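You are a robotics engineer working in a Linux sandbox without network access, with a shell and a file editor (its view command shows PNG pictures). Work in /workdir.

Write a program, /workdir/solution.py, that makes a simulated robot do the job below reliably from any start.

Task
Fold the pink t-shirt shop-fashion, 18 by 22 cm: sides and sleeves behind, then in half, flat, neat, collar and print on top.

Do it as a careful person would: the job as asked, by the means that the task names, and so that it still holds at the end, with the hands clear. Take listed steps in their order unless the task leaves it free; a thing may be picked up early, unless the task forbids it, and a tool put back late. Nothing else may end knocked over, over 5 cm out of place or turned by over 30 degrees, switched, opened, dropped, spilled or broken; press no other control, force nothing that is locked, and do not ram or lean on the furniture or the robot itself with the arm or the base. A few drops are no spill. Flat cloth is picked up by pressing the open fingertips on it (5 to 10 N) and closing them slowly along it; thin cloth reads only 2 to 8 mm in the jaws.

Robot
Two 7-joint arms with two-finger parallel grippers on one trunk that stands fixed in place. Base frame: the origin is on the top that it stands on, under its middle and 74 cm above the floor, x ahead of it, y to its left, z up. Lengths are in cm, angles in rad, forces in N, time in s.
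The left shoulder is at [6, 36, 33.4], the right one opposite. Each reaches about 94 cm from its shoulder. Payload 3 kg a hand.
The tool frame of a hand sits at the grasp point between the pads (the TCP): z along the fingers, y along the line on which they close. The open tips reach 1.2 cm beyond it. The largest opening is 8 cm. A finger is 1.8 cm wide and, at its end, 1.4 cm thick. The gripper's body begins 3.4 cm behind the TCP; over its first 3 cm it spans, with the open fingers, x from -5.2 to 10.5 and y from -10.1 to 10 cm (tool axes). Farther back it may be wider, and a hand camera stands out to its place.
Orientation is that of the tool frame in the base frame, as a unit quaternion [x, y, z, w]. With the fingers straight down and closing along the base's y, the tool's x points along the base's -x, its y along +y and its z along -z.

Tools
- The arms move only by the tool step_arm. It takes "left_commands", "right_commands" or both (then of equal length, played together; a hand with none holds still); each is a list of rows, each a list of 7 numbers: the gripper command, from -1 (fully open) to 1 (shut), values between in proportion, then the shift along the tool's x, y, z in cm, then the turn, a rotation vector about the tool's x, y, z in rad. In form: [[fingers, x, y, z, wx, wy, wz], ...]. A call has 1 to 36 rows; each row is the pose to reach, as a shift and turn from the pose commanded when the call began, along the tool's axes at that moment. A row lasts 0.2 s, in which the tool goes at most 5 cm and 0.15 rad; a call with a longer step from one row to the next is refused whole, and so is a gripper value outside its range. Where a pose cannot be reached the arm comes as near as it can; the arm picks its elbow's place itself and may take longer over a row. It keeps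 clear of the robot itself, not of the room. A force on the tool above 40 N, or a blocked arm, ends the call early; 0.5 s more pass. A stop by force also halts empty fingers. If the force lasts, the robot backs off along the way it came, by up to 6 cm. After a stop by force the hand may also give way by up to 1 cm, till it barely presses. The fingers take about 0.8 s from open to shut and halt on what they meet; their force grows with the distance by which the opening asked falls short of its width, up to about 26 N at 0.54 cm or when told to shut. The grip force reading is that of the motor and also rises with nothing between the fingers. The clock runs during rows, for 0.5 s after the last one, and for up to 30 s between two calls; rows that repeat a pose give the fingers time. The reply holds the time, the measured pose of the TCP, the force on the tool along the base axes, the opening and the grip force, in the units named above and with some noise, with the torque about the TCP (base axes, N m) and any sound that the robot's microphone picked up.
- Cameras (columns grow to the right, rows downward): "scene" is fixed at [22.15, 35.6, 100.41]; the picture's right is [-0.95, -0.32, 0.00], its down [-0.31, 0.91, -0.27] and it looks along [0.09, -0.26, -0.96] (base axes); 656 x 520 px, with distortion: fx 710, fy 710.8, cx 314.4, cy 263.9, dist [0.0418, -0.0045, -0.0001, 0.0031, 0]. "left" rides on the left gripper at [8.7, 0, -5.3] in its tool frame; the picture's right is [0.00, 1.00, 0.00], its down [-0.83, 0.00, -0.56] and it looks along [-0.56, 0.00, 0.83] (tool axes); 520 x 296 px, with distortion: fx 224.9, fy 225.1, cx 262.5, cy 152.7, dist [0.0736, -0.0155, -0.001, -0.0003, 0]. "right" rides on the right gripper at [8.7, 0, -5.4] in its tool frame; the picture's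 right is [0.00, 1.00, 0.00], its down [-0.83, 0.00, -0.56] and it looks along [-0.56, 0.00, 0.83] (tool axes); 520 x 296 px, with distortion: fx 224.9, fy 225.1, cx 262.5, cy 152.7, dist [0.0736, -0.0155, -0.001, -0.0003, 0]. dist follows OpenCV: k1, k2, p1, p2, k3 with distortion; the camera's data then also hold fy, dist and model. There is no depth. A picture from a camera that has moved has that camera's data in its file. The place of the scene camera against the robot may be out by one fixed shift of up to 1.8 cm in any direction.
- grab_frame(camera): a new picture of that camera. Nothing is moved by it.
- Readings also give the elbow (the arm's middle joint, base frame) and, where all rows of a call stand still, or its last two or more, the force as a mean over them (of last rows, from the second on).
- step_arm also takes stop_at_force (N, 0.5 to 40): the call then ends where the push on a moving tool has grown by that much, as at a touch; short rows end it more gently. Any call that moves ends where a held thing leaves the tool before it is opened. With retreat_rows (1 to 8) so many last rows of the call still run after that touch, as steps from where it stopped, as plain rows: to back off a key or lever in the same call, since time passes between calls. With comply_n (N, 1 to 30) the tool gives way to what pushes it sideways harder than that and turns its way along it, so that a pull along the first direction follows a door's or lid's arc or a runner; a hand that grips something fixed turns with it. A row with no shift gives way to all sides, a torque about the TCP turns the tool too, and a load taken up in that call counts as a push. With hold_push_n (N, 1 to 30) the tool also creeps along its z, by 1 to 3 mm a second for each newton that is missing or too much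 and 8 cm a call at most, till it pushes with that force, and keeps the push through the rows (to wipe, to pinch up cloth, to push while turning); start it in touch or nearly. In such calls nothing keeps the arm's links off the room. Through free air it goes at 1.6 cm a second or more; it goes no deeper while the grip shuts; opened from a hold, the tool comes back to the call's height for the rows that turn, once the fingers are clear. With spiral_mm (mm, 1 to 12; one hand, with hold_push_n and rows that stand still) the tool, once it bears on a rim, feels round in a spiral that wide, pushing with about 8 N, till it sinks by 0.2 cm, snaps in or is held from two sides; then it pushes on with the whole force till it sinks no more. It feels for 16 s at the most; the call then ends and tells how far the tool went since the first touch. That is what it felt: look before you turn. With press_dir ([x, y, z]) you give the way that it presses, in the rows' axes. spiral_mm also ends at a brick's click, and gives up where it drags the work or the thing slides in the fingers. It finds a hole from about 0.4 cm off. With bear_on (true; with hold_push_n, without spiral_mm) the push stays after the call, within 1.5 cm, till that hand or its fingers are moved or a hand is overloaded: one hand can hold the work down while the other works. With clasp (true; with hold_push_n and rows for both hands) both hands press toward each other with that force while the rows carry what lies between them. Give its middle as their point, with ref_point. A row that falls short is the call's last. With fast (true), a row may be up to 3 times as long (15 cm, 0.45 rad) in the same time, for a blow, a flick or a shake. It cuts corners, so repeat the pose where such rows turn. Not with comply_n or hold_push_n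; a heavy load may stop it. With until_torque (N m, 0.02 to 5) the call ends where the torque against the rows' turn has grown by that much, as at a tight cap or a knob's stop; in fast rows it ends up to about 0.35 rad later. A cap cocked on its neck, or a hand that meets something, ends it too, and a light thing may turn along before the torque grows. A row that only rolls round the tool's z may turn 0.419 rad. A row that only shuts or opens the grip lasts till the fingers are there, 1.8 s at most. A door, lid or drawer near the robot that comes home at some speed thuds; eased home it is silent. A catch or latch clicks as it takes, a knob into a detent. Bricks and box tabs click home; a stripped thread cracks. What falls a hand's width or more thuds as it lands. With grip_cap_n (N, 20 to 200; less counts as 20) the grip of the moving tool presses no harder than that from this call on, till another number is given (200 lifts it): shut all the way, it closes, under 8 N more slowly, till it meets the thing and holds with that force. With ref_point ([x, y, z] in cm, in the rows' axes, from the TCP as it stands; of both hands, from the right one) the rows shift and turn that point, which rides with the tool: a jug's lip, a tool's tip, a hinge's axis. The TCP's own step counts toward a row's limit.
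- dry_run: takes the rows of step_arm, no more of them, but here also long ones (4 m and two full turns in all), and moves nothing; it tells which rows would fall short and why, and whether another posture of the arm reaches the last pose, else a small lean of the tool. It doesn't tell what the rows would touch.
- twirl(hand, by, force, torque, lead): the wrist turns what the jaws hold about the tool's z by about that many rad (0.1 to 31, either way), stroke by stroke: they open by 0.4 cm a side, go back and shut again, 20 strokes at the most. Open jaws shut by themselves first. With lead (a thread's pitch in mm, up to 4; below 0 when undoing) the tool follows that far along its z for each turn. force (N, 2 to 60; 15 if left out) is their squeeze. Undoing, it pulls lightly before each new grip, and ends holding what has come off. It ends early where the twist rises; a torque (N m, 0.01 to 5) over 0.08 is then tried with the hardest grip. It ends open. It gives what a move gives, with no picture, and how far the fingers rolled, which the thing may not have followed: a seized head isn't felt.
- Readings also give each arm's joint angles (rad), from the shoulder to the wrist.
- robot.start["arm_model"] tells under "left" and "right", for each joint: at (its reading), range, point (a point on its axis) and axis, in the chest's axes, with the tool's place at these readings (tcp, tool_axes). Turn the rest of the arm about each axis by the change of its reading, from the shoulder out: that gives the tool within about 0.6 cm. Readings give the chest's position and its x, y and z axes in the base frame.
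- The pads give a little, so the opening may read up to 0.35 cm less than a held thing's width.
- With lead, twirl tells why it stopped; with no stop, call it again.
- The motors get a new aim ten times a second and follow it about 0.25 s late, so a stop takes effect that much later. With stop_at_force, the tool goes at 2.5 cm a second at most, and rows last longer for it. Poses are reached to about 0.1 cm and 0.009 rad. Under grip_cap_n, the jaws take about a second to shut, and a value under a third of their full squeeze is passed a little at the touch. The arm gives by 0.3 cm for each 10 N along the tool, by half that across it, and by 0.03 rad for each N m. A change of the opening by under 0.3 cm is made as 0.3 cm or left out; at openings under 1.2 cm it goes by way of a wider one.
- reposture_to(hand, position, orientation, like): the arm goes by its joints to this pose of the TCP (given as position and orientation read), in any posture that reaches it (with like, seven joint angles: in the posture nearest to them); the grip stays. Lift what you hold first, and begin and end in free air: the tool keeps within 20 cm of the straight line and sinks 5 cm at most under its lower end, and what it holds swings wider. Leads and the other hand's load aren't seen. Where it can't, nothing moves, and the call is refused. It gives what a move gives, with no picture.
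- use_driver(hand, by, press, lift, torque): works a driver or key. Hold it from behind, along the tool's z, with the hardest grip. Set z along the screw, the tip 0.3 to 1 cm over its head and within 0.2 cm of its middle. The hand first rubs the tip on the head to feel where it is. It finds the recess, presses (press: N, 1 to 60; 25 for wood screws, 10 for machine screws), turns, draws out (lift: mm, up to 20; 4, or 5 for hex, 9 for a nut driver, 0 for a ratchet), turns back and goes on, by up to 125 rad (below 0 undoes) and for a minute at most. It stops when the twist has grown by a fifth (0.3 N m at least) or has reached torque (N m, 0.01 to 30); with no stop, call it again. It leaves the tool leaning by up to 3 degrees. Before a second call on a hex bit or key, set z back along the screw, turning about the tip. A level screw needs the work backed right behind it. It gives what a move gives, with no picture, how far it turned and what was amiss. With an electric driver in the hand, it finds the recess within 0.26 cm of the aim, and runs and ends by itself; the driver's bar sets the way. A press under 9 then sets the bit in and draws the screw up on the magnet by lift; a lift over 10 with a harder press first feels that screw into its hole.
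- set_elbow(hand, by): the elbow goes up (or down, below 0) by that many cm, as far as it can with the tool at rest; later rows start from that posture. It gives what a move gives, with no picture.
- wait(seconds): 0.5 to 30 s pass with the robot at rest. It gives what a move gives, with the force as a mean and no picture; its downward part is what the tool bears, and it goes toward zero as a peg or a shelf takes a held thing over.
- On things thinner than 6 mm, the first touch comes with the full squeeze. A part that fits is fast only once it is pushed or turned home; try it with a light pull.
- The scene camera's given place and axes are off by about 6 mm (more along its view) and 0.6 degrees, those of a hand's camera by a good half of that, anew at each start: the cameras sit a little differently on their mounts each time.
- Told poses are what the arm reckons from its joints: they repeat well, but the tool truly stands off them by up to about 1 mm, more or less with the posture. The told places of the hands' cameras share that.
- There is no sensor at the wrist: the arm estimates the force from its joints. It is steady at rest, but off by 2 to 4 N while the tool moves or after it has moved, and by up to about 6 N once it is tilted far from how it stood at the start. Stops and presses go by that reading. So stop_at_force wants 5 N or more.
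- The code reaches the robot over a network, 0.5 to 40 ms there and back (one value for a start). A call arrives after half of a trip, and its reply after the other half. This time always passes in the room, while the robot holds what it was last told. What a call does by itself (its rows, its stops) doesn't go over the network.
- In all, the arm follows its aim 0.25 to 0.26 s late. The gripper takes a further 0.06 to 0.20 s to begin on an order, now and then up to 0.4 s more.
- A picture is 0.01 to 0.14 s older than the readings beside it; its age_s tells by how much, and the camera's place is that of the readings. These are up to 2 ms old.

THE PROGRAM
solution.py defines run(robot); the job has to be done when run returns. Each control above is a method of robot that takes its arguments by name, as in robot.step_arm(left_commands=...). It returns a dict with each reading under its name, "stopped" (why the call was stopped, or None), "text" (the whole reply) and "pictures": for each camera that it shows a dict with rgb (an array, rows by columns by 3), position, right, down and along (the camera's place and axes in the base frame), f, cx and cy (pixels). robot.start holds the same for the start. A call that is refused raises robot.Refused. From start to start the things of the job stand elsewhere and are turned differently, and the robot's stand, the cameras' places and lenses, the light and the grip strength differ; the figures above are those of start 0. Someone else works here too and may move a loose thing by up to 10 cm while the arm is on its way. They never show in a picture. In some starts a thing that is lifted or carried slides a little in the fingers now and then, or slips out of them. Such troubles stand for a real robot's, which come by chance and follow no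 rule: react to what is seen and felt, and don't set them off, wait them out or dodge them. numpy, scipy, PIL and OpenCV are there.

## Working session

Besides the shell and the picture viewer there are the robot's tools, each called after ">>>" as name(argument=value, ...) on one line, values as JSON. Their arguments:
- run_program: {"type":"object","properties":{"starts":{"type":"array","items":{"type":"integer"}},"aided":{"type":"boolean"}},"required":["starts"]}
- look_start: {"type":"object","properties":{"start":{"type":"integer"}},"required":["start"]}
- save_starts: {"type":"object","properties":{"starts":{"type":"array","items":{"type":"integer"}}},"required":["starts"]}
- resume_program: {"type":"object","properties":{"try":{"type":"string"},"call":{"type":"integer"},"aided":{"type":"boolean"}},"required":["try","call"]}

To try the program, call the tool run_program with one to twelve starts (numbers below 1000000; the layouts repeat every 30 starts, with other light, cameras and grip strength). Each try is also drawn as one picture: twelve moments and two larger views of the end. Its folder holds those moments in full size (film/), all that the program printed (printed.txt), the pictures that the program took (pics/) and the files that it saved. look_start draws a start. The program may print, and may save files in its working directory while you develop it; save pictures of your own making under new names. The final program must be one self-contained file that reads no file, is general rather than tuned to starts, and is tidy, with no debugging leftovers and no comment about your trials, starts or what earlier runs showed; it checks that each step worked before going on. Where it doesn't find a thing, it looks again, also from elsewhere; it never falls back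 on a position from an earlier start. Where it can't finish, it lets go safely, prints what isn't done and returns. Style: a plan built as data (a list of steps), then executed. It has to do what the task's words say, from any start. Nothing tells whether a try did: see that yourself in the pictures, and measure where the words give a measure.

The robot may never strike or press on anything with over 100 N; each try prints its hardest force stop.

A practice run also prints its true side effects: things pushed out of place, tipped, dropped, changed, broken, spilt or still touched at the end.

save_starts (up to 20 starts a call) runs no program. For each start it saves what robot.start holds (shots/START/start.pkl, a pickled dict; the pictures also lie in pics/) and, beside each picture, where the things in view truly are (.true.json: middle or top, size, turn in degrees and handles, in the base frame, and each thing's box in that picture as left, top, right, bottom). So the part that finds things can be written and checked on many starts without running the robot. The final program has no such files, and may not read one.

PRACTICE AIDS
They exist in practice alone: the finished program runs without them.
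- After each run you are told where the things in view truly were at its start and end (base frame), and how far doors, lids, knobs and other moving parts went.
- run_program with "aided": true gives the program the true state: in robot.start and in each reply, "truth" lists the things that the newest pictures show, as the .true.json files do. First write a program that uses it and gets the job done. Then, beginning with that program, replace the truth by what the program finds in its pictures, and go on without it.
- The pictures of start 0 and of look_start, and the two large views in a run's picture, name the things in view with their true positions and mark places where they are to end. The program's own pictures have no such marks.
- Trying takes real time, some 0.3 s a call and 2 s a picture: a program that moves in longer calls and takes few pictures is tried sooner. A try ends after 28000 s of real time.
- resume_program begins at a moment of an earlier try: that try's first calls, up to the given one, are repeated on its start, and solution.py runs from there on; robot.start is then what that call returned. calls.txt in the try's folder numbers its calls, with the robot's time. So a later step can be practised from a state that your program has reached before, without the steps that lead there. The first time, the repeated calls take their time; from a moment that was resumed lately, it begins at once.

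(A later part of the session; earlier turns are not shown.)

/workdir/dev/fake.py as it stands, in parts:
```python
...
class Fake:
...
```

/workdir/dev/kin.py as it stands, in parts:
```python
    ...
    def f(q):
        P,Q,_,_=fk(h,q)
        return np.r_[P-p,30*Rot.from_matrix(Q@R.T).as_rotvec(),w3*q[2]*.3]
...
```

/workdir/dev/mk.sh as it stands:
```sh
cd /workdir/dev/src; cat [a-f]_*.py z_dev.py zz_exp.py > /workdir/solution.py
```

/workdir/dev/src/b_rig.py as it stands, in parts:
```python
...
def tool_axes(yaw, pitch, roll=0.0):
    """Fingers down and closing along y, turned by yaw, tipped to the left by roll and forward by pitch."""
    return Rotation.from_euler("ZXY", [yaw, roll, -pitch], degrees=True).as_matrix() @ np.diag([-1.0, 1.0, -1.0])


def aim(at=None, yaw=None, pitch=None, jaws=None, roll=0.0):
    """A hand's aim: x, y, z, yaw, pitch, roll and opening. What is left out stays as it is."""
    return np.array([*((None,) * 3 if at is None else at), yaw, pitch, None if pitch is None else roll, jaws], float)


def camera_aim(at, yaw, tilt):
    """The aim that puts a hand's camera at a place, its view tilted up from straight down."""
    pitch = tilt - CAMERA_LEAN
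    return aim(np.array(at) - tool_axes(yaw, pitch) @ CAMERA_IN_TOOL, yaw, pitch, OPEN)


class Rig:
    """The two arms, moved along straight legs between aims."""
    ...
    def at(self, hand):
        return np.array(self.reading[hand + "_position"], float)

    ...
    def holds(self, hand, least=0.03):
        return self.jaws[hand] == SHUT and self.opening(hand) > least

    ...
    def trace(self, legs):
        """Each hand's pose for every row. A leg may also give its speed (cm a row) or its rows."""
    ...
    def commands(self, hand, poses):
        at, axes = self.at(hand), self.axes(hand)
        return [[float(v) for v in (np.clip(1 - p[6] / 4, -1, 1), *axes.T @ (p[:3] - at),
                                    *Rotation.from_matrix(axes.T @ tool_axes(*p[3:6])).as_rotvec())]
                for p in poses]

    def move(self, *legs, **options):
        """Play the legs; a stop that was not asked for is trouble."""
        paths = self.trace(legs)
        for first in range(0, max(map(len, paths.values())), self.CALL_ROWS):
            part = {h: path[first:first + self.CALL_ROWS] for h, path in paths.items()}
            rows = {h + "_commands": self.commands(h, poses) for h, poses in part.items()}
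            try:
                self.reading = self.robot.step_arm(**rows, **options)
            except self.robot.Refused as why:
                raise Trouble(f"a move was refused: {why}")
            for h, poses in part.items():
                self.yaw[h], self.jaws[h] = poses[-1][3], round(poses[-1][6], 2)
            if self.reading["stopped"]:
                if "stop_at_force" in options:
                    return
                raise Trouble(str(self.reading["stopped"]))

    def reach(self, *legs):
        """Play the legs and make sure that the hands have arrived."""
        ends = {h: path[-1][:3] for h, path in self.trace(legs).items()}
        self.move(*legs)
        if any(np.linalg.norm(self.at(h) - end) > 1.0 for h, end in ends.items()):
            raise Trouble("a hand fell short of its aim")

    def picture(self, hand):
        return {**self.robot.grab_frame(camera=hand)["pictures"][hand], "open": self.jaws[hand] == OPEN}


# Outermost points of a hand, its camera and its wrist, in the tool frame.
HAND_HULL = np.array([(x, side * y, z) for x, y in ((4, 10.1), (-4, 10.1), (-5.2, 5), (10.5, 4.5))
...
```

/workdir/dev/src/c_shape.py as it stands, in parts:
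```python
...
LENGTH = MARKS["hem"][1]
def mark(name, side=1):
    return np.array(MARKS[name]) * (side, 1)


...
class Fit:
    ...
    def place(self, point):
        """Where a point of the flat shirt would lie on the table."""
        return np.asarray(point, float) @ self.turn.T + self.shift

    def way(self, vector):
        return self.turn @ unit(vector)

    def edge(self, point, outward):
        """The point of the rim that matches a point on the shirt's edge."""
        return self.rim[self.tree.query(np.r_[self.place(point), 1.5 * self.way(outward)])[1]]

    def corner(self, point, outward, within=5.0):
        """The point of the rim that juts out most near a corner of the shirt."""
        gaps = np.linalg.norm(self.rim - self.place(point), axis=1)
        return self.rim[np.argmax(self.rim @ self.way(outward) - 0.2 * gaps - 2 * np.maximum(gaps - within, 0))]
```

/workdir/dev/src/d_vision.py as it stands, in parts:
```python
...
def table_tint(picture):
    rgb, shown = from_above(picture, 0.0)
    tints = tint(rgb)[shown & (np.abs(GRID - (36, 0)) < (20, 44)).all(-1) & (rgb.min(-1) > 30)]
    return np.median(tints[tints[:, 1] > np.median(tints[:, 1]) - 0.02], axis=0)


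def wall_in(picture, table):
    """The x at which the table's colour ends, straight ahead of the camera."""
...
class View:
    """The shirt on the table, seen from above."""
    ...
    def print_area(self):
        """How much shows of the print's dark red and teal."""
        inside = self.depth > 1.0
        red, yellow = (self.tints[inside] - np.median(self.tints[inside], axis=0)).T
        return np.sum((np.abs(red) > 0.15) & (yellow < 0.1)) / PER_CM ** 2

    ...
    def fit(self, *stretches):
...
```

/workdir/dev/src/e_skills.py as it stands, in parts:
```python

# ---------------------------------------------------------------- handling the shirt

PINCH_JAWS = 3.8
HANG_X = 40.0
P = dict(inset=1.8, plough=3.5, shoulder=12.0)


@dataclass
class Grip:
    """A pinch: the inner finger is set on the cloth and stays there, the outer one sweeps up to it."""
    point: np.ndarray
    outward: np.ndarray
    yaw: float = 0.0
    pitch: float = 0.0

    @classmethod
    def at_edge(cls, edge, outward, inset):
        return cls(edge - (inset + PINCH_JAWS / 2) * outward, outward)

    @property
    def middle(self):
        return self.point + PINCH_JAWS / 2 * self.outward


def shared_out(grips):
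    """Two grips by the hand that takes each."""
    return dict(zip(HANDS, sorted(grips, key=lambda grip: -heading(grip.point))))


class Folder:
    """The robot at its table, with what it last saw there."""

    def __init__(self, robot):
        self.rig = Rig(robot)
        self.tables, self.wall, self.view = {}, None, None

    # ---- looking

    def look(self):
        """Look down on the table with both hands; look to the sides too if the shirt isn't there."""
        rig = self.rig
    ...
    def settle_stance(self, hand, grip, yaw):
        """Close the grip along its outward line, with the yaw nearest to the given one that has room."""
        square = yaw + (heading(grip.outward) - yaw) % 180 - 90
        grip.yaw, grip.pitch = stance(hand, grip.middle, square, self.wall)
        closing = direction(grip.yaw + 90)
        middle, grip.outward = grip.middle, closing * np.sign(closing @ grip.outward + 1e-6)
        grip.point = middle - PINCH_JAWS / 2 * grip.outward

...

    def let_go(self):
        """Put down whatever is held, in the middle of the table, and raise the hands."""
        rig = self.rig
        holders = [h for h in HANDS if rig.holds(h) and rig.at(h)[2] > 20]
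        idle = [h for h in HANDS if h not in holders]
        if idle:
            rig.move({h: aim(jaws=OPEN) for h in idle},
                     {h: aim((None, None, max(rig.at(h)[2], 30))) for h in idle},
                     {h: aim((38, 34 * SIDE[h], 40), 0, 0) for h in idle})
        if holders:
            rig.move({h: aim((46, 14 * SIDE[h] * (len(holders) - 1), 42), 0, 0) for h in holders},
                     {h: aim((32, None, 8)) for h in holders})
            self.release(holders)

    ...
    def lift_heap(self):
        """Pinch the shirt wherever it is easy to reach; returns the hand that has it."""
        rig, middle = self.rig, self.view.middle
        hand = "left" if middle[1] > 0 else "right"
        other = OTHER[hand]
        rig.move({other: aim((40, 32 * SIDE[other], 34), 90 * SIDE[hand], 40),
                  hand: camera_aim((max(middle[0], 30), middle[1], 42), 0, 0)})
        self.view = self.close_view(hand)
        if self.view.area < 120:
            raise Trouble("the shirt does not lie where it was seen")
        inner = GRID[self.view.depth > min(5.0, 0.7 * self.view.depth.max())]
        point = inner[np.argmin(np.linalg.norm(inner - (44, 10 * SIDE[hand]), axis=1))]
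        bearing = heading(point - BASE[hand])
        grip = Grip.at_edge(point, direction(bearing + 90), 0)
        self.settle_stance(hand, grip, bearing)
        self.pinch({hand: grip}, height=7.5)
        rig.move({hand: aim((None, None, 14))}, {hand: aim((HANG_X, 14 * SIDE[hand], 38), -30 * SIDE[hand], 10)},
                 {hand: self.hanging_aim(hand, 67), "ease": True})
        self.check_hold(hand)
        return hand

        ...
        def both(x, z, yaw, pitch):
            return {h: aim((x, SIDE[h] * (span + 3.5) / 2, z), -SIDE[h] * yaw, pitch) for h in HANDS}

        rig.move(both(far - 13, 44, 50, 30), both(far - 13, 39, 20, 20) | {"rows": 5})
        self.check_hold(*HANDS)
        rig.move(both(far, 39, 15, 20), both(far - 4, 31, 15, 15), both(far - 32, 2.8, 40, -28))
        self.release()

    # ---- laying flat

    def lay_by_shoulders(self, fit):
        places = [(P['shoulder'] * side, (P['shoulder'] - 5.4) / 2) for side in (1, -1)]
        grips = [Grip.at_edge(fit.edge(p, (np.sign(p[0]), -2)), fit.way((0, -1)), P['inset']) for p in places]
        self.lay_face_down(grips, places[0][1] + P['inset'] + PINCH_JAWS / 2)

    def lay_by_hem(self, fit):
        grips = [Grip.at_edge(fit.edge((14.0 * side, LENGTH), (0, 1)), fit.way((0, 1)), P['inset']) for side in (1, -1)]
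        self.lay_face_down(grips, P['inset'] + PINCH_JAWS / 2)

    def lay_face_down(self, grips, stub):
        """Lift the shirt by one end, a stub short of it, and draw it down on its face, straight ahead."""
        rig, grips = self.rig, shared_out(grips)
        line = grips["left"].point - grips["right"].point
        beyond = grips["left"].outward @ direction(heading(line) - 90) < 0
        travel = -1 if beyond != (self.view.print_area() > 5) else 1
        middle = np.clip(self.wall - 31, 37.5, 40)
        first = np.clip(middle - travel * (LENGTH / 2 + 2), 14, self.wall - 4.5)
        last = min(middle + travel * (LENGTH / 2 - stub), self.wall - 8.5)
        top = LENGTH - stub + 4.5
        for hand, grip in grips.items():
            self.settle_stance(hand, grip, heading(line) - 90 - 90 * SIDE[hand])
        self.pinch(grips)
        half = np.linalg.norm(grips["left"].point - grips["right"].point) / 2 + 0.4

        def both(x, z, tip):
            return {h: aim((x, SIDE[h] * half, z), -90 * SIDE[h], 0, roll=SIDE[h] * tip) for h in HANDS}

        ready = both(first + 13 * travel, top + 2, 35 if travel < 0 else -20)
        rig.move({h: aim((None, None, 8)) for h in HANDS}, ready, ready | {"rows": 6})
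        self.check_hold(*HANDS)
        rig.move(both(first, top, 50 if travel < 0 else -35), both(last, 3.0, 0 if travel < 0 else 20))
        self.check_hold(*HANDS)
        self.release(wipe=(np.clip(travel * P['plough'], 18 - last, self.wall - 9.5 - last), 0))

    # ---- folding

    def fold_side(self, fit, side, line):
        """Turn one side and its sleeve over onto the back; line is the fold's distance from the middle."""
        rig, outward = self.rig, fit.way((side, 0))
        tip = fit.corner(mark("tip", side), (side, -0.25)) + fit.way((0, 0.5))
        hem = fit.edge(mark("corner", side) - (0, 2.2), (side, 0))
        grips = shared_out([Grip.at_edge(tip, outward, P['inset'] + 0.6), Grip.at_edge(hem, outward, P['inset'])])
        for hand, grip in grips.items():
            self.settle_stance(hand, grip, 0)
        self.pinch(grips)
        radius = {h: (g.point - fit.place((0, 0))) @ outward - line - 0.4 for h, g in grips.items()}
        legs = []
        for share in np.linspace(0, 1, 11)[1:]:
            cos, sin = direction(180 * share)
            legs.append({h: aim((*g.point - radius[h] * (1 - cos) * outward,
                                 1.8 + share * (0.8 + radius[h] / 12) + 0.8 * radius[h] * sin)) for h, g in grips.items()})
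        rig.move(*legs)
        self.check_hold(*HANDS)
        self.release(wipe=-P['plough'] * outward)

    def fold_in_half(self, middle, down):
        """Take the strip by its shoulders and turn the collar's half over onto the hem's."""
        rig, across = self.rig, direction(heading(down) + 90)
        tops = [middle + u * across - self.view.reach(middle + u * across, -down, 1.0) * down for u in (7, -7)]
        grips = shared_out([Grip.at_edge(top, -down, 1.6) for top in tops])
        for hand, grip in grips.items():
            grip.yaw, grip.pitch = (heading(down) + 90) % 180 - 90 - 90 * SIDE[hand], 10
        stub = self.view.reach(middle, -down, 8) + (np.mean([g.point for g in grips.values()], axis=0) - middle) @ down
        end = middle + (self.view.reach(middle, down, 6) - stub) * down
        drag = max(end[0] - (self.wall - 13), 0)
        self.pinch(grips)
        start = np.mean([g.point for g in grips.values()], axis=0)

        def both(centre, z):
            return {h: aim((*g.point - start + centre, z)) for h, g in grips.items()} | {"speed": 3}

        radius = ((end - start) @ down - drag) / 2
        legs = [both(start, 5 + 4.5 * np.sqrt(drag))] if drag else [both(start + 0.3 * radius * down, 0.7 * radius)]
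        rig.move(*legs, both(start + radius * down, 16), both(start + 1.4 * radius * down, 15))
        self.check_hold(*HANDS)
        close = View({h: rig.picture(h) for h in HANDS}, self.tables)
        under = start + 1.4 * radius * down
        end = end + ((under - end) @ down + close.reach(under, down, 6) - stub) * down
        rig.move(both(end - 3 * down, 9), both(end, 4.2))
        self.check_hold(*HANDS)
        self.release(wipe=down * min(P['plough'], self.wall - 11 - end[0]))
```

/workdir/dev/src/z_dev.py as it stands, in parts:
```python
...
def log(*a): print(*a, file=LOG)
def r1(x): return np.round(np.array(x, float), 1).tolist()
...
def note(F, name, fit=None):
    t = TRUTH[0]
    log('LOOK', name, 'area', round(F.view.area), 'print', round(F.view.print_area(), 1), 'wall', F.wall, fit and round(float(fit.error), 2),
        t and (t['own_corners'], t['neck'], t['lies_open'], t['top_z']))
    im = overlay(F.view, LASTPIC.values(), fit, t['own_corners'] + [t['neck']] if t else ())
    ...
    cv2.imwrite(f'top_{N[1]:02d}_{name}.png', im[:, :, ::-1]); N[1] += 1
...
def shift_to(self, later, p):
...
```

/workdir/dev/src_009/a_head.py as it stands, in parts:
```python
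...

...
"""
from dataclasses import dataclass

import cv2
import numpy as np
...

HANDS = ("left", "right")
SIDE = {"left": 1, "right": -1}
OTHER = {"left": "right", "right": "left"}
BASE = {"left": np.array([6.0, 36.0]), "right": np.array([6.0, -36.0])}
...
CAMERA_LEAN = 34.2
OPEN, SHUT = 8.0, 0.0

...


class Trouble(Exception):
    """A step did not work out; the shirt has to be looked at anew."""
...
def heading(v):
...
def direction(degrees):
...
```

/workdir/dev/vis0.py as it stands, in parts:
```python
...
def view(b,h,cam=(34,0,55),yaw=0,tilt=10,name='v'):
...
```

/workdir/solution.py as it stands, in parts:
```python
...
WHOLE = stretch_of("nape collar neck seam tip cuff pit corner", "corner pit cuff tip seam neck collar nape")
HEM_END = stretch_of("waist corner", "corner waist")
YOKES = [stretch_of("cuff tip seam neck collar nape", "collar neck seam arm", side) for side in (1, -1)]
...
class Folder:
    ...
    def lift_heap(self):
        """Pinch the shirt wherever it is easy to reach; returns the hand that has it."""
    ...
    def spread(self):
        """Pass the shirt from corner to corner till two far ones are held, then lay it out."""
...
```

```bash
cd /workdir
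cat > dev/lg.sh <<'E'
sed -E 's/ real=[0-9]+//; s/ F\[[^]]*\]//g; s/ q\[[^]]*\]//g; s/the readings.*one//; s/, /,/g; s/approached as far as the arm can//; s/\(1 is at the shoulder\)//g' "$@"
E
python - <<'E'
p='dev/src/b_rig.py'; s=open(p).read()
a=s.index("    def reach(self, *legs):"); b=s.index("    def picture(")
s=s[:a]+'''    def can(self, *legs):
        """Whether the arms could play the legs."""
        paths = self.trace(legs)
        step = len(next(iter(paths.values()))) // self.CALL_ROWS + 1
        rows = {h + "_commands": self.commands(h, path[::-step][::-1]) for h, path in paths.items()}
        try:
            return "fall short" not in self.robot.dry_run(**rows)["text"]
        except self.robot.Refused:
            return False

    def reach(self, *legs):
        """Play the legs and make sure that the hands have arrived."""
        ends = {h: path[-1][:3] for h, path in self.trace(legs).items()}
        self.move(*legs)
        if any(np.linalg.norm(self.at(h) - end) > 1.0 for h, end in ends.items()):
            raise Trouble("a hand fell short of its aim")

    def straighten(self, hand, like):
        """Bring an elbow that has swung to the side back over its arm."""
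        if abs(self.reading[hand + "_joint angles"][2]) > 0.45:
            try:
                self.reading = self.robot.reposture_to(hand=hand, position=self.reading[hand + "_position"],
                                                       orientation=self.reading[hand + "_orientation"], like=like)
            except self.robot.Refused:
                pass

'''+s[b:]
s=s.replace('''            if self.reading["stopped"]:
                if "stop_at_force" in options:
                    return
                raise''','''            if self.reading["stopped"]:
                raise''').replace('''"""Play the legs; a stop that was not asked for is trouble."""''','''"""Play the legs; any stop is trouble."""''')
a=s.index("# Outermost points of a hand")
s=s[:a]+'''# Outermost points of a hand and its camera, and the middle of its wrist, in the tool frame.
HAND_HULL = np.array([(x, side * y, z) for x, y in ((4, 10.1), (-4, 10.1), (-5.2, 5), (10.5, 4.5))
                      for side in (1, -1) for z in (-3.4, -9)])
WRIST_IN_TOOL = np.array([0.0, 0.0, -21.0])


def wrist_of(pose):
    return (pose[:3] + tool_axes(*pose[3:6]) @ WRIST_IN_TOOL)[:2]


def cramp(hand, pose, wall):
    """By how much a hand low over the table lacks room: at the wall, at the robot, or in its own reach."""
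    hull, wrist = (HAND_HULL @ tool_axes(*pose[3:6]).T + pose[:3])[:, :2], wrist_of(pose)
    to_bases = min(np.linalg.norm(hull - base, axis=1).min() for base in BASE.values())
    reach = np.linalg.norm(wrist - BASE[hand])
    return max(0, hull[:, 0].max() + 1 - wall, wrist[0] + 8 - wall, 10.5 - to_bases,
               9.5 - np.linalg.norm(hull, axis=1).min(), 28 - reach, (33 - reach) / 10, reach - 76)


def backed_off(hand, pose, distance):
    """The aim a distance back from a pose; near its own base the hand leans away from the robot."""
    lean = np.clip(4 * (36 - np.linalg.norm(wrist_of(pose) - BASE[hand])), 0, 22)
    cos, sin = direction(pose[3])
    leaned = pose + (0, 0, 0, 0, -lean * cos, lean * sin, 0)
    return leaned - distance * np.r_[tool_axes(*leaned[3:6])[:, 2], 0, 0, 0, 0]


def own_side(hand, pose):
    """The aim high over a hand's own half of the table from which it goes to a pose, or leaves it."""
    return aim((max(pose[0], 33), SIDE[hand] * max(SIDE[hand] * pose[1], 15), max(pose[2], 30)), *pose[3:5], OPEN, pose[5])
'''
open(p,'w').write(s)

p='dev/src/e_skills.py'; s=open(p).read()
a=s.index("    def let_go(self):"); b=s.index("    # ---- laying flat")
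middle=s[a:b]
middle=middle.replace('''        grip = Grip.at_edge(point, direction(bearing + 90), 0)
        self.settle_stance(hand, grip, bearing)
        self.pinch({hand: grip}, height=7.5)
''','''        self.pinch({hand: Grip.at_edge(point, direction(bearing + 90), 0, bearing)}, height=4.0)
''')
head='''

# ---------------------------------------------------------------- handling the shirt

PINCH_JAWS = 3.8
HANG_X = 40.0
LOOK_POSTURE = [0.55, -0.3, 0.0, 1.9, 0.0, 1.85, 0.5]
P = dict(inset=1.8, plough=3.5, shoulder=12.0, tip=0.0, drop=3.0)


@dataclass
class Grip:
    """A pinch: the inner finger is set on the cloth and stays there, the outer one sweeps up to it."""
    middle: np.ndarray
    outward: np.ndarray
    yaw: float
    pitch: float = 0.0

    @classmethod
    def at_edge(cls, edge, outward, inset, yaw):
        """A pinch square to an edge, with whichever of its two yaws is nearer to the given one."""
        return cls(edge - inset * outward, outward, yaw + (heading(outward) - yaw) % 180 - 90)

    @property
    def point(self):
        return self.middle - PINCH_JAWS / 2 * self.outward

    def pose(self, height):
        return aim((*self.middle, height), self.yaw, self.pitch, OPEN)

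    def stances(self, hand, wall):
        """This pinch with the hand turned and tipped in the ways that leave it room, the best first."""
        rated = []
        for turn, pitch in product(range(-90, 91, 10), (15, 8, 0, -10, -20, -30)):
            grip = Grip(self.middle, direction(heading(self.outward) + turn), self.yaw + turn, pitch)
            rated.append((abs(turn) / 30 + abs(pitch) / 25 + 3 * cramp(hand, grip.pose(1.5), wall), grip))
        return [grip for _, grip in sorted(rated, key=lambda pair: pair[0])]


class Folder:
    """The robot at its table, with what it last saw there."""

    def __init__(self, robot):
        self.rig = Rig(robot)
        self.tables, self.wall, self.view = {}, None, None

    # ---- looking

    def look(self):
        """Look down on the table with both hands; look to the sides too if the shirt isn't there."""
        rig = self.rig
        for y in (0, 18, -18):
            rig.move({h: aim((None, None, max(rig.at(h)[2], 20))) for h in HANDS},
                     {h: own_side(h, rig.pose(h)) for h in HANDS},
                     {h: camera_aim((35, y + 14.5 * SIDE[h], 57), 0, 11) for h in HANDS})
            for hand in HANDS:
                rig.straighten(hand, LOOK_POSTURE)
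            pictures = {h: rig.picture(h) for h in HANDS}
            if self.wall is None:
                self.tables = {h: table_tint(pictures[h]) for h in HANDS}
                self.wall = min(wall_in(pictures[h], self.tables[h]) for h in HANDS)
            self.view = View(pictures, self.tables)
            if self.view.area > 120:
                return
        raise Trouble("the shirt is not to be seen")

    def close_view(self, hand):
        return View({hand: self.rig.picture(hand)}, self.tables)

    # ---- taking hold and letting go

    def approach(self, wanted, height):
        """Bring the hands over the grips, in the best stances that the arms can take; returns these."""
        stances = {h: grip.stances(h, self.wall) for h, grip in wanted.items()}
        for rank in range(6):
            grips = {h: stances[h][rank] for h in wanted}
            above, near = ({h: backed_off(h, g.pose(height), d) for h, g in grips.items()} for d in (20, 11))
            legs = [{h: own_side(h, pose) for h, pose in above.items()}, above, near]
            if self.rig.can(*legs, {h: g.pose(height) for h, g in grips.items()}):
                self.rig.reach(*legs)
                return grips
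        raise Trouble("the arms cannot get at the shirt")

    def pinch(self, wanted, height=2.2):
        """Pinch the cloth up from the table, after a close look at each place; returns the grips taken."""
        rig, grips = self.rig, self.approach(wanted, height)
        for h, grip in grips.items():
            shift = self.view.shift_to(self.close_view(h), grip.middle)
            if shift is None:
                raise Trouble("the shirt does not lie where it was seen")
            grip.middle = grip.middle + shift
        rig.reach({h: aim((*g.middle, height + 1.5), g.yaw, g.pitch, PINCH_JAWS) for h, g in grips.items()},
                  {h: aim((*g.middle, height)) for h, g in grips.items()})
        rig.move({h: aim() for h in grips} | {"rows": int(2.5 * height)}, hold_push_n=7)
        rig.move({h: aim((*g.point + 0.7 * g.outward, None), jaws=1.4) for h, g in grips.items()} | {"rows": 4},
                 {h: aim((*g.point, None), jaws=SHUT) for h, g in grips.items()},
                 {h: aim() for h in grips}, hold_push_n=7)
        self.check_hold(*grips)
        return grips

    def check_hold(self, *hands):
        for hand in hands:
            if not self.rig.holds(hand):
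                raise Trouble(f"the {hand} hand has no cloth")

    def release(self, hands=HANDS, wipe=(0, 0)):
        """Open, wipe the edge that was held out flat, and rise."""
        rig = self.rig
        ends = {h: np.r_[rig.pose(h)[:6], 3.0] + (*wipe, 0, 0, 0, 0, 0) for h in hands}
        rig.move({h: aim(jaws=3.0) for h in hands}, ends | {"speed": 1.2},
                 {h: backed_off(h, end, 4) for h, end in ends.items()} | {"speed": 2},
                 {h: backed_off(h, end, 18) for h, end in ends.items()})

'''
tail='''    # ---- laying flat

    def lay_by_shoulders(self, fit):
        places = [(P['shoulder'] * side, (P['shoulder'] - 5.4) / 2) for side in (1, -1)]
        self.lay_face_down([fit.edge(p, (np.sign(p[0]), -2)) for p in places], fit.way((0, -1)), places[0][1])

    def lay_by_hem(self, fit):
        self.lay_face_down([fit.edge((14.0 * side, LENGTH), (0, 1)) for side in (1, -1)], fit.way((0, 1)), 0.0)

    def lay_face_down(self, edges, outward, beyond):
        """Lift the shirt by two points on one end's edge and draw it down on its face, straight ahead."""
        rig, stub = self.rig, beyond + P['inset'] + PINCH_JAWS / 2
        edges = dict(zip(HANDS, sorted(edges, key=heading, reverse=True)))
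        ahead = heading(edges["left"] - edges["right"]) - 90
        travel = -1 if (outward @ direction(ahead) < 0) != (self.view.print_area() > 5) else 1
        middle = np.clip(self.wall - 7.2, 57.5, 65) - LENGTH / 2
        first = np.clip(middle - travel * (LENGTH / 2 + 5), 14, self.wall - 4.5)
        last = min(middle + travel * (LENGTH / 2 - stub), self.wall - 11.5)
        top = LENGTH - stub + 4
        grips = self.pinch({h: Grip.at_edge(edges[h], outward, P['inset'], ahead - 90 * SIDE[h]) for h in HANDS})
        half = np.linalg.norm(grips["left"].point - grips["right"].point) / 2 + 0.4

        def both(x, z, tip):
            return {h: aim((x, SIDE[h] * half, z), -90 * SIDE[h], 0, roll=SIDE[h] * tip) for h in HANDS}

        ready = both(first + 13 * travel, top + 2, 35 if travel < 0 else -20)
        rig.move({h: backed_off(h, rig.pose(h), 7) for h in HANDS}, ready, ready | {"rows": 6})
        self.check_hold(*HANDS)
        rig.move(both(first, top, 50 if travel < 0 else -35),
                 both(last, P['drop'], min(travel * P['tip'], -np.clip(4 * (28 - last), 0, 20))))
        self.check_hold(*HANDS)
        self.release(wipe=(np.clip(travel * P['plough'], 17 - last, self.wall - 11.2 - last), 0))

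    # ---- folding

    def fold_side(self, fit, side, line):
        """Turn one side and its sleeve over onto the back; line is the fold's distance from the middle."""
        rig, outward = self.rig, fit.way((side, 0))
        tip = fit.corner(mark("tip", side), (side, -0.25)) + fit.way((0, 0.5)) - 0.6 * outward
        near, far = sorted([tip, fit.edge(mark("corner", side) - (0, 2.2), (side, 0))], key=lambda edge: edge[0])
        own = "left" if outward[1] > 0 else "right"
        grips = self.pinch({own: Grip.at_edge(far, outward, P['inset'], 0),
                            OTHER[own]: Grip.at_edge(near, outward, P['inset'], 0)})
        radius = {h: (g.point - fit.place((0, 0))) @ outward - line - 0.4 for h, g in grips.items()}
        legs = []
        for share in np.linspace(0, 1, 11)[1:]:
            cos, sin = direction(180 * share)
            legs.append({h: aim((*g.point - radius[h] * (1 - cos) * outward,
                                 1.8 + share * (0.8 + radius[h] / 12) + 0.8 * radius[h] * sin)) for h, g in grips.items()})
        rig.move(*legs)
        self.check_hold(*HANDS)
        self.release(wipe=-P['plough'] * outward)

    def fold_in_half(self, middle, down):
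        """Take the strip by its shoulders and turn the collar's half over onto the hem's."""
        rig, ahead = self.rig, (heading(down) + 90) % 180 - 90
        lanes = {h: middle + 7 * SIDE[h] * direction(ahead + 90) for h in HANDS}
        tops = {h: lane - self.view.reach(lane, -down, 1.0) * down for h, lane in lanes.items()}
        grips = self.pinch({h: Grip.at_edge(tops[h], -down, 1.6, ahead - 90 * SIDE[h]) for h in HANDS})
        start = np.mean([g.point for g in grips.values()], axis=0)
        stub = self.view.reach(middle, -down, 8) + (start - middle) @ down
        end = start + (self.view.reach(start, down, 6) - stub) * down
        drag = max(end[0] - (self.wall - 13), 0)

        def both(centre, z):
            lean = np.clip(4 * (28 - centre[0]), 0, 20)
            return {h: aim((*g.point - start + centre, z), None, 0, roll=-SIDE[h] * lean)
                    for h, g in grips.items()} | {"speed": 3}

        radius = ((end - start) @ down - drag) / 2
        lift = both(start, 5 + 4.5 * np.sqrt(drag)) if drag else both(start + 0.3 * radius * down, 0.7 * radius)
        under = start + 1.4 * radius * down
        rig.move(lift, both(start + radius * down, 16), both(under, 15))
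        self.check_hold(*HANDS)
        close = View({h: rig.picture(h) for h in HANDS}, self.tables)
        end = under + (close.reach(under, down, 6) - stub) * down
        rig.move(both(end - 3 * down, 9), both(end, 4.2))
        self.check_hold(*HANDS)
        self.release(wipe=down * np.clip(min(self.wall - 11.2 - end[0], end[0] - 16), 0, P['plough']))
'''
open(p,'w').write(head+middle+tail)
p='dev/src/a_head.py'; s=open(p).read()
s=s.replace("from dataclasses import dataclass\n","from dataclasses import dataclass\nfrom itertools import product\n")
open(p,'w').write(s)
E
cat dev/t3.py; for s in 0 1 2 3 4 5 6 7 8 9 10 11; do echo $s $(grep -h LOOK runs/009_start$s/log.txt | cut -c1-50 | tr '\n' ';') $(grep -h '^\[look\]' runs/009_start$s/log.txt | cut -c8-16 | tr '\n' ' '); done
```

```text
exec(open('/workdir/dev/load.py').read())
def views(run,starts=None):
    for d in sorted(glob.glob(f'../runs/{run}_start*'),key=lambda d:int(d.split('start')[-1])):
        s=d.split('start')[-1]
        if starts and s not in starts: continue
        if run=='008':
            if os.path.exists(d+'/snap_15.pkl'):
                c=pk(d+'/snap_15.pkl'); yield f'8/{s}',View(c,{'left':table_tint(c['left'])}),c,None
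            continue
        fs=sorted(glob.glob(d+'/snap_*_look.pkl')); T=None
        for k in range(len(fs)//2):
            c={**pk(fs[2*k]),**pk(fs[2*k+1])}; t=c.pop('truth'); T=T or {h:table_tint(p) for h,p in c.items()}
            yield f'{s}:{k}',View(c,T),c,t
px=lambda p: tuple(np.round((np.array(p[:2]) - ORIGIN) * PER_CM).astype(int)[::-1].tolist())
def base(c):
    acc,ws=0,1e-6
    for p in c.values():
        rgb,shown=from_above(p,.5); w=(shown*np.exp(-np.sum((GRID-p['position'][:2])**2,-1)/12**2)*1e4+shown*1e-3)[...,None]; acc=acc+w*rgb; ws=ws+w
    return np.ascontiguousarray((acc/ws).astype(np.uint8))
def crop(im,txt):
    im=np.ascontiguousarray(im[::-1,::-1][50:,150:410]); cv2.putText(im,txt,(3,232),0,.42,(255,255,255),1); return im
if len(sys.argv)==1 and 't3' in sys.argv[0]:
  ims=[]
  for run in('008','009'):
    for n,V,c,t in views(run):
        if V.area<480: continue
        t0=time.time(); Y,H,W=V.fit(*YOKES),V.fit(HEM_END),V.fit(WHOLE)
        ins=V.depth>1; r,y=(V.tints[ins]-np.median(V.tints[ins],0)).T
        print(n,round(V.area),*[round(f.error,2) for f in(Y,H,W)],'neck',t and np.linalg.norm(Y.place(mark('nape'))-t['neck'][:2]).round(1),'tint',[round(np.sum(r>k)/16,1) for k in(.15,.2,.25)],[round(np.sum(r<-k)/16,1) for k in(.15,.2,.25)],round(time.time()-t0,2))
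        im=base(c)
        for f,col in((Y,(0,255,0)),(H,(0,255,255))):
            if f.error<2:
                for p in f.place(f.own): cv2.circle(im,px(p),1,col,-1)
        ims.append(crop(im,f'{n} Y{Y.error:.2f} H{H.error:.2f}'))
  sheet(ims,7)
0 LOOK spread area 325 print 0.0 wall 62.0 ('diagona;LOOK spread area 338 print 0.0 wall 62.0 ('diagona;LOOK spread area 340 print 0.0 wall 62.0 ('diagona;LOOK spread area 346 print 0.0 wall 62.0 ('diagona; t=2.9 rea t=28.5 re t=49.3 re t=102.1 r
1 LOOK spread area 335 print 0.0 wall 66.5 ('diagona;LOOK spread area 1082 print 3.9 wall 66.5 ('yoke o;LOOK spread area 1081 print 3.1 wall 66.5 ('yoke o;LOOK second area 955 print 0.0 wall 66.5 ('one sid;LOOK second area 598 print 0.0 wall 66.5 None ([[3; t=2.4 rea t=53.5 re t=76.5 re t=105.3 r t=119.4 r
2 LOOK spread area 319 print 0.0 wall 72.25 ('diagon;LOOK spread area 541 print 0.0 wall 72.25 ('diagon;LOOK spread area 750 print 0.0 wall 72.25 ('diagon; t=2.4 rea t=62.9 re t=114.9 r
3 LOOK spread area 330 print 0.0 wall 71.75 ('diagon;LOOK spread area 851 print 0.0 wall 71.75 ('diagon;LOOK second area 832 print 0.0 wall 71.75 ('one si;LOOK second area 628 print 0.0 wall 71.75 None ([[; t=2.4 rea t=53.6 re t=75.7 re t=93.0 re
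4 LOOK spread area 329 print 0.0 wall 71.75 ('diagon;LOOK spread area 1026 print 0.0 wall 71.75 ('yoke ;LOOK spread area 644 print 0.0 wall 71.75 ('diagon; t=2.4 rea t=53.7 re t=104.3 r
5 LOOK spread area 326 print 0.0 wall 67.25 ('diagon;LOOK spread area 764 print 0.0 wall 67.25 ('diagon;LOOK second area 966 print 2.6 wall 67.25 ('one si; t=2.6 rea t=51.7 re t=80.3 re
6 LOOK spread area 328 print 0.0 wall 72.0 ('diagona;LOOK spread area 347 print 0.0 wall 72.0 ('diagona;LOOK spread area 798 print 0.0 wall 72.0 ('diagona;LOOK second area 492 print 0.0 wall 72.0 ('one sid; t=2.8 rea t=57.4 re t=104.0 r t=129.4 r
7 LOOK spread area 332 print 0.0 wall 71.25 ('diagon;LOOK spread area 917 print 0.0 wall 71.25 ('diagon;LOOK second area 841 print 0.0 wall 71.25 ('one si; t=3.4 rea t=61.9 re t=97.6 re
8 LOOK spread area 325 print 0.0 wall 66.25 ('diagon;LOOK spread area 803 print 0.0 wall 66.25 ('diagon;LOOK second area 875 print 0.0 wall 66.25 ('one si; t=2.4 rea t=61.6 re t=89.3 re
9 LOOK spread area 331 print 0.0 wall 71.75 ('diagon;LOOK spread area 848 print 0.0 wall 71.75 ('diagon;LOOK second area 681 print 0.0 wall 71.75 ('one si; t=3.1 rea t=56.5 re t=87.2 re
10 LOOK spread area 343 print 0.0 wall 67.5 ('diagona;LOOK spread area 1085 print 0.0 wall 67.5 ('diagon;LOOK second area 935 print 0.0 wall 67.5 ('one sid;LOOK second area 629 print 0.0 wall 67.5 None ([[2; t=3.3 rea t=72.2 re t=101.3 r t=124.2 r
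11 LOOK spread area 327 print 0.0 wall 71.5 ('diagona;LOOK spread area 854 print 0.0 wall 71.5 ('diagona;LOOK spread area 854 print 0.0 wall 71.5 ('diagona;LOOK second area 696 print 0.0 wall 71.5 ('one sid; t=2.6 rea t=56.0 re t=75.7 re t=102.1 r
```

```bash
cd /workdir; python - <<'E'
import pickle
ids={tuple(round(v) for v in pickle.load(open(f'/workdir/shots/{s}/start.pkl','rb'))['left_position']+pickle.load(open(f'/workdir/shots/{s}/start.pkl','rb'))['right_position']):s for s in range(40)}
s=open('dev/src/z_dev.py').read()
s+=f'''IDS = {ids}
def start_id(robot):
    p = np.r_[robot.start['left_position'], robot.start['right_position']]
    return IDS[min(IDS, key=lambda k: np.linalg.norm(p - k))]
_ch = Folder.check_hold
def check_hold(self, *hands):
    import sys
    name = sys._getframe(1).f_code.co_name
    if name in ('lay_face_down', 'fold_side', 'fold_in_half', 'pinch'):
        for h in hands:
            r = self.rig.robot.grab_frame(camera=h); cv2.imwrite(f"hold_{{r['time_s']:05.1f}}_{{name}}_{{h}}.jpg", r['pictures'][h]['rgb'][:, :, ::-1])
    _ch(self, *hands)
Folder.check_hold = check_hold
_can = Rig.can
def can(self, *legs):
    ok = _can(self, *legs); log('can', ok, *[(h[0], r1(legs[-1][h][:5])) for h in legs[-1]]); return ok
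Rig.can = can
'''
open('dev/src/z_dev.py','w').write(s)
E
cat > dev/src/zz_exp.py <<'E'


def run(robot):
    F = Folder(robot); n = start_id(robot); last = None; sides = []
    P.update(shoulder=(9., 12., 15.)[n % 3], inset=(.7, 1.8)[n % 2]); log('PARAMS', n, P)
    while True:
        try:
            F.look(); V = F.view; late = F.rig.reading['time_s'] > 140
            if sides:
                note(F, last)
                if late: break
                if len(sides) == 1: last = 'side2'; sides.append(-1); F.fold_side(whole, -1, 9)
                elif len(sides) == 2: last = 'half'; sides.append(0); F.fold_in_half(whole.place((0, 22)), whole.way((0, 1)))
                else: break
                continue
            whole, yoke, hem = V.fit(WHOLE), V.fit(*YOKES), V.fit(HEM_END)
            log('FITS', [round(float(f.error), 2) for f in (whole, yoke, hem)]); note(F, last or 'start', whole if whole.error < 3 else yoke)
            if late: break
            if whole.error < 1.5 and V.print_area() < 5: last = 'side1'; sides.append(1); F.fold_side(whole, 1, 9)
            elif V.area > 600 and hem.error < .9 and last != 'hem': last = 'hem'; F.lay_by_hem(hem)
            elif V.area > 600 and yoke.error < 1.15: last = 'shoulders'; F.lay_by_shoulders(yoke)
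            elif V.area > 1100 and whole.error < 3: last = 'shoulders'; F.lay_by_shoulders(whole)
            elif F.rig.reading['time_s'] < 100: last = 'spread'; F.spread()
            else: break
        except Trouble as e:
            log('TROUBLE', e); last = 'trouble'
            try: F.let_go()
            except Trouble as e: log('TROUBLE2', e)
            if F.rig.reading['time_s'] > 150: break
    print(last, F.rig.reading['time_s'])
E
sh dev/mk.sh; cat > dev/t2.py <<'E'
exec(open('/workdir/dev/fake.py').read())
G={}; exec(open('/workdir/solution.py').read(),G)
pk=lambda f:{k:v for k,v in pickle.load(open(f,'rb')).items()}
import re
for st in (1,3,4,7,9,10):
    R=Fake(st,check=False); d=f'../runs/009_start{st}/'; fs=sorted(glob.glob(d+'snap_*_look.pkl')); c={**pk(fs[2]),**pk(fs[3])}
    R.grab_frame=lambda camera:{'pictures':c,'time_s':0}
    R.dry_run=lambda **k:{'text':'ok'}; R.reposture_to=lambda **k:R.r
    G['View'].shift_to=lambda *a:np.zeros(2)
    F=G['Folder'](R); F.look(); y=F.view.fit(*G['YOKES']); print(st,y.error)
    F.lay_by_shoulders(y); F.look(); F.fold_side(y,1,9); F.look(); F.fold_in_half(F.view.middle,np.array([1.,0])); F.lift_heap()
E
cd dev; rm -f log.txt; python t2.py; grep -E "can|lay_f|release" log.txt | head -24 | sh lg.sh | cut -c1-200; rm -f snap_* hold_* top_*
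```

```text
1 1.9073954840856677
3 0.5897880481398303
4 1.3370467671220916
7 0.5550879135391135
9 0.7560109492920511
10 0.6800909230505932
can True ('l',[27.5,7.7,2.2,-80.3,0.0]) ('r',[27.5,-16.4,2.2,99.7,-20.0])
[lay_face_down] t=16.4   | l [27.0,12.4,43.0,-90.0,-0.0,-20.0] o0.3 g0.0 | r [27.0,-12.4,43.0,90.0,0.0,20.0] o0.3 g0.1
[lay_face_down] t=19.9   | l [52.3,12.4,3.0,-90.0,0.0,0.0] o0.3 g0.0 | r [52.3,-12.4,3.0,90.0,0.0,-0.0] o0.3 g0.1
[release] t=22.4   | l [55.3,12.4,21.0,-90.0,0.0,0.0] o3.0 g0.0 | r [55.3,-12.4,21.0,90.0,0.0,-0.0] o3.0 g0.1
can True ('r',[56.7,-12.7,2.2,9.7,0.0]) ('l',[29.3,-21.0,2.2,9.7,0.0])
[release] t=39.900000000000006   | l [26.6,-5.8,21.0,9.7,0.0,0.0] o3.0 g0.0 | r [55.3,-4.6,20.7,9.7,-0.0,-0.0] o3.0 g0.1
can True ('l',[27.4,7.3,2.2,-90.0,0.0]) ('r',[26.8,-6.7,2.2,90.0,0.0])
[release] t=58.30000000000001   | l [53.0,7.3,22.2,-90.0,0.0,-0.0] o3.0 g0.0 | r [52.5,-6.7,22.2,90.0,-0.0,-0.0] o3.0 g0.1
can True ('l',[44.0,10.0,4.0,-34.4,0.0])
can True ('l',[48.0,2.3,2.2,-119.9,0.0]) ('r',[36.2,-18.5,2.2,60.1,0.0])
[lay_face_down] t=17.200000000000003   | l [28.6,12.4,43.0,-90.0,0.0,-20.0] o0.3 g0.2 | r [28.6,-12.4,43.0,90.0,0.0,20.0] o0.3 g0.0
[lay_face_down] t=20.900000000000002   | l [57.6,12.4,3.0,-90.0,0.0,-0.0] o0.3 g0.2 | r [57.6,-12.4,3.0,90.0,0.0,-0.0] o0.3 g0.0
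[release] t=23.400000000000002   | l [60.6,12.4,21.0,-90.0,0.0,-0.0] o3.0 g0.2 | r [60.6,-12.4,21.0,90.0,0.0,-0.0] o3.0 g0.0
can True ('l',[47.5,13.7,2.2,-29.9,0.0]) ('r',[23.7,20.7,2.2,-29.9,0.0])
[release] t=40.9   | l [34.6,-8.8,21.5,-29.9,0.0,0.0] o3.0 g0.2 | r [16.6,8.1,21.0,-29.9,0.0,-0.0] o3.0 g0.0
can True ('l',[27.6,7.3,2.2,-90.0,0.0]) ('r',[28.6,-6.7,2.2,90.0,0.0])
[release] t=59.1   | l [49.0,7.3,22.2,-90.0,0.0,0.0] o3.0 g0.2 | r [50.0,-6.7,22.2,90.0,-0.0,-0.0] o3.0 g0.0
can True ('l',[44.0,10.0,4.0,-34.4,0.0])
can True ('l',[30.6,17.9,2.2,-102.1,-10.0]) ('r',[26.6,-6.9,2.2,77.9,0.0])
[lay_face_down] t=16.6   | l [54.5,13.0,43.0,-90.0,-0.0,35.0] o0.3 g0.0 | r [54.5,-13.0,43.0,90.0,-0.0,-35.0] o0.3 g0.1
[lay_face_down] t=20.3   | l [27.8,13.0,3.0,-90.0,0.0,-0.8] o0.3 g0.0 | r [27.8,-13.0,3.0,90.0,-0.0,0.8] o0.3 g0.1
[release] t=23.200000000000003   | l [31.3,13.0,19.6,-90.0,-0.0,-22.8] o3.0 g0.0 | r [31.3,-13.0,19.6,90.0,-0.0,22.8] o3.0 g0.1
can True ('r',[55.8,-12.0,2.2,-12.1,0.0]) ('l',[27.5,-22.5,2.2,-12.1,0.0])
[release] t=41.7   | l [35.2,13.5,21.9,-12.1,0.0,-0.0] o3.0 g0.0 | r [56.7,-7.7,20.6,-12.1,-0.0,-0.0] o3.0 g0.1
```

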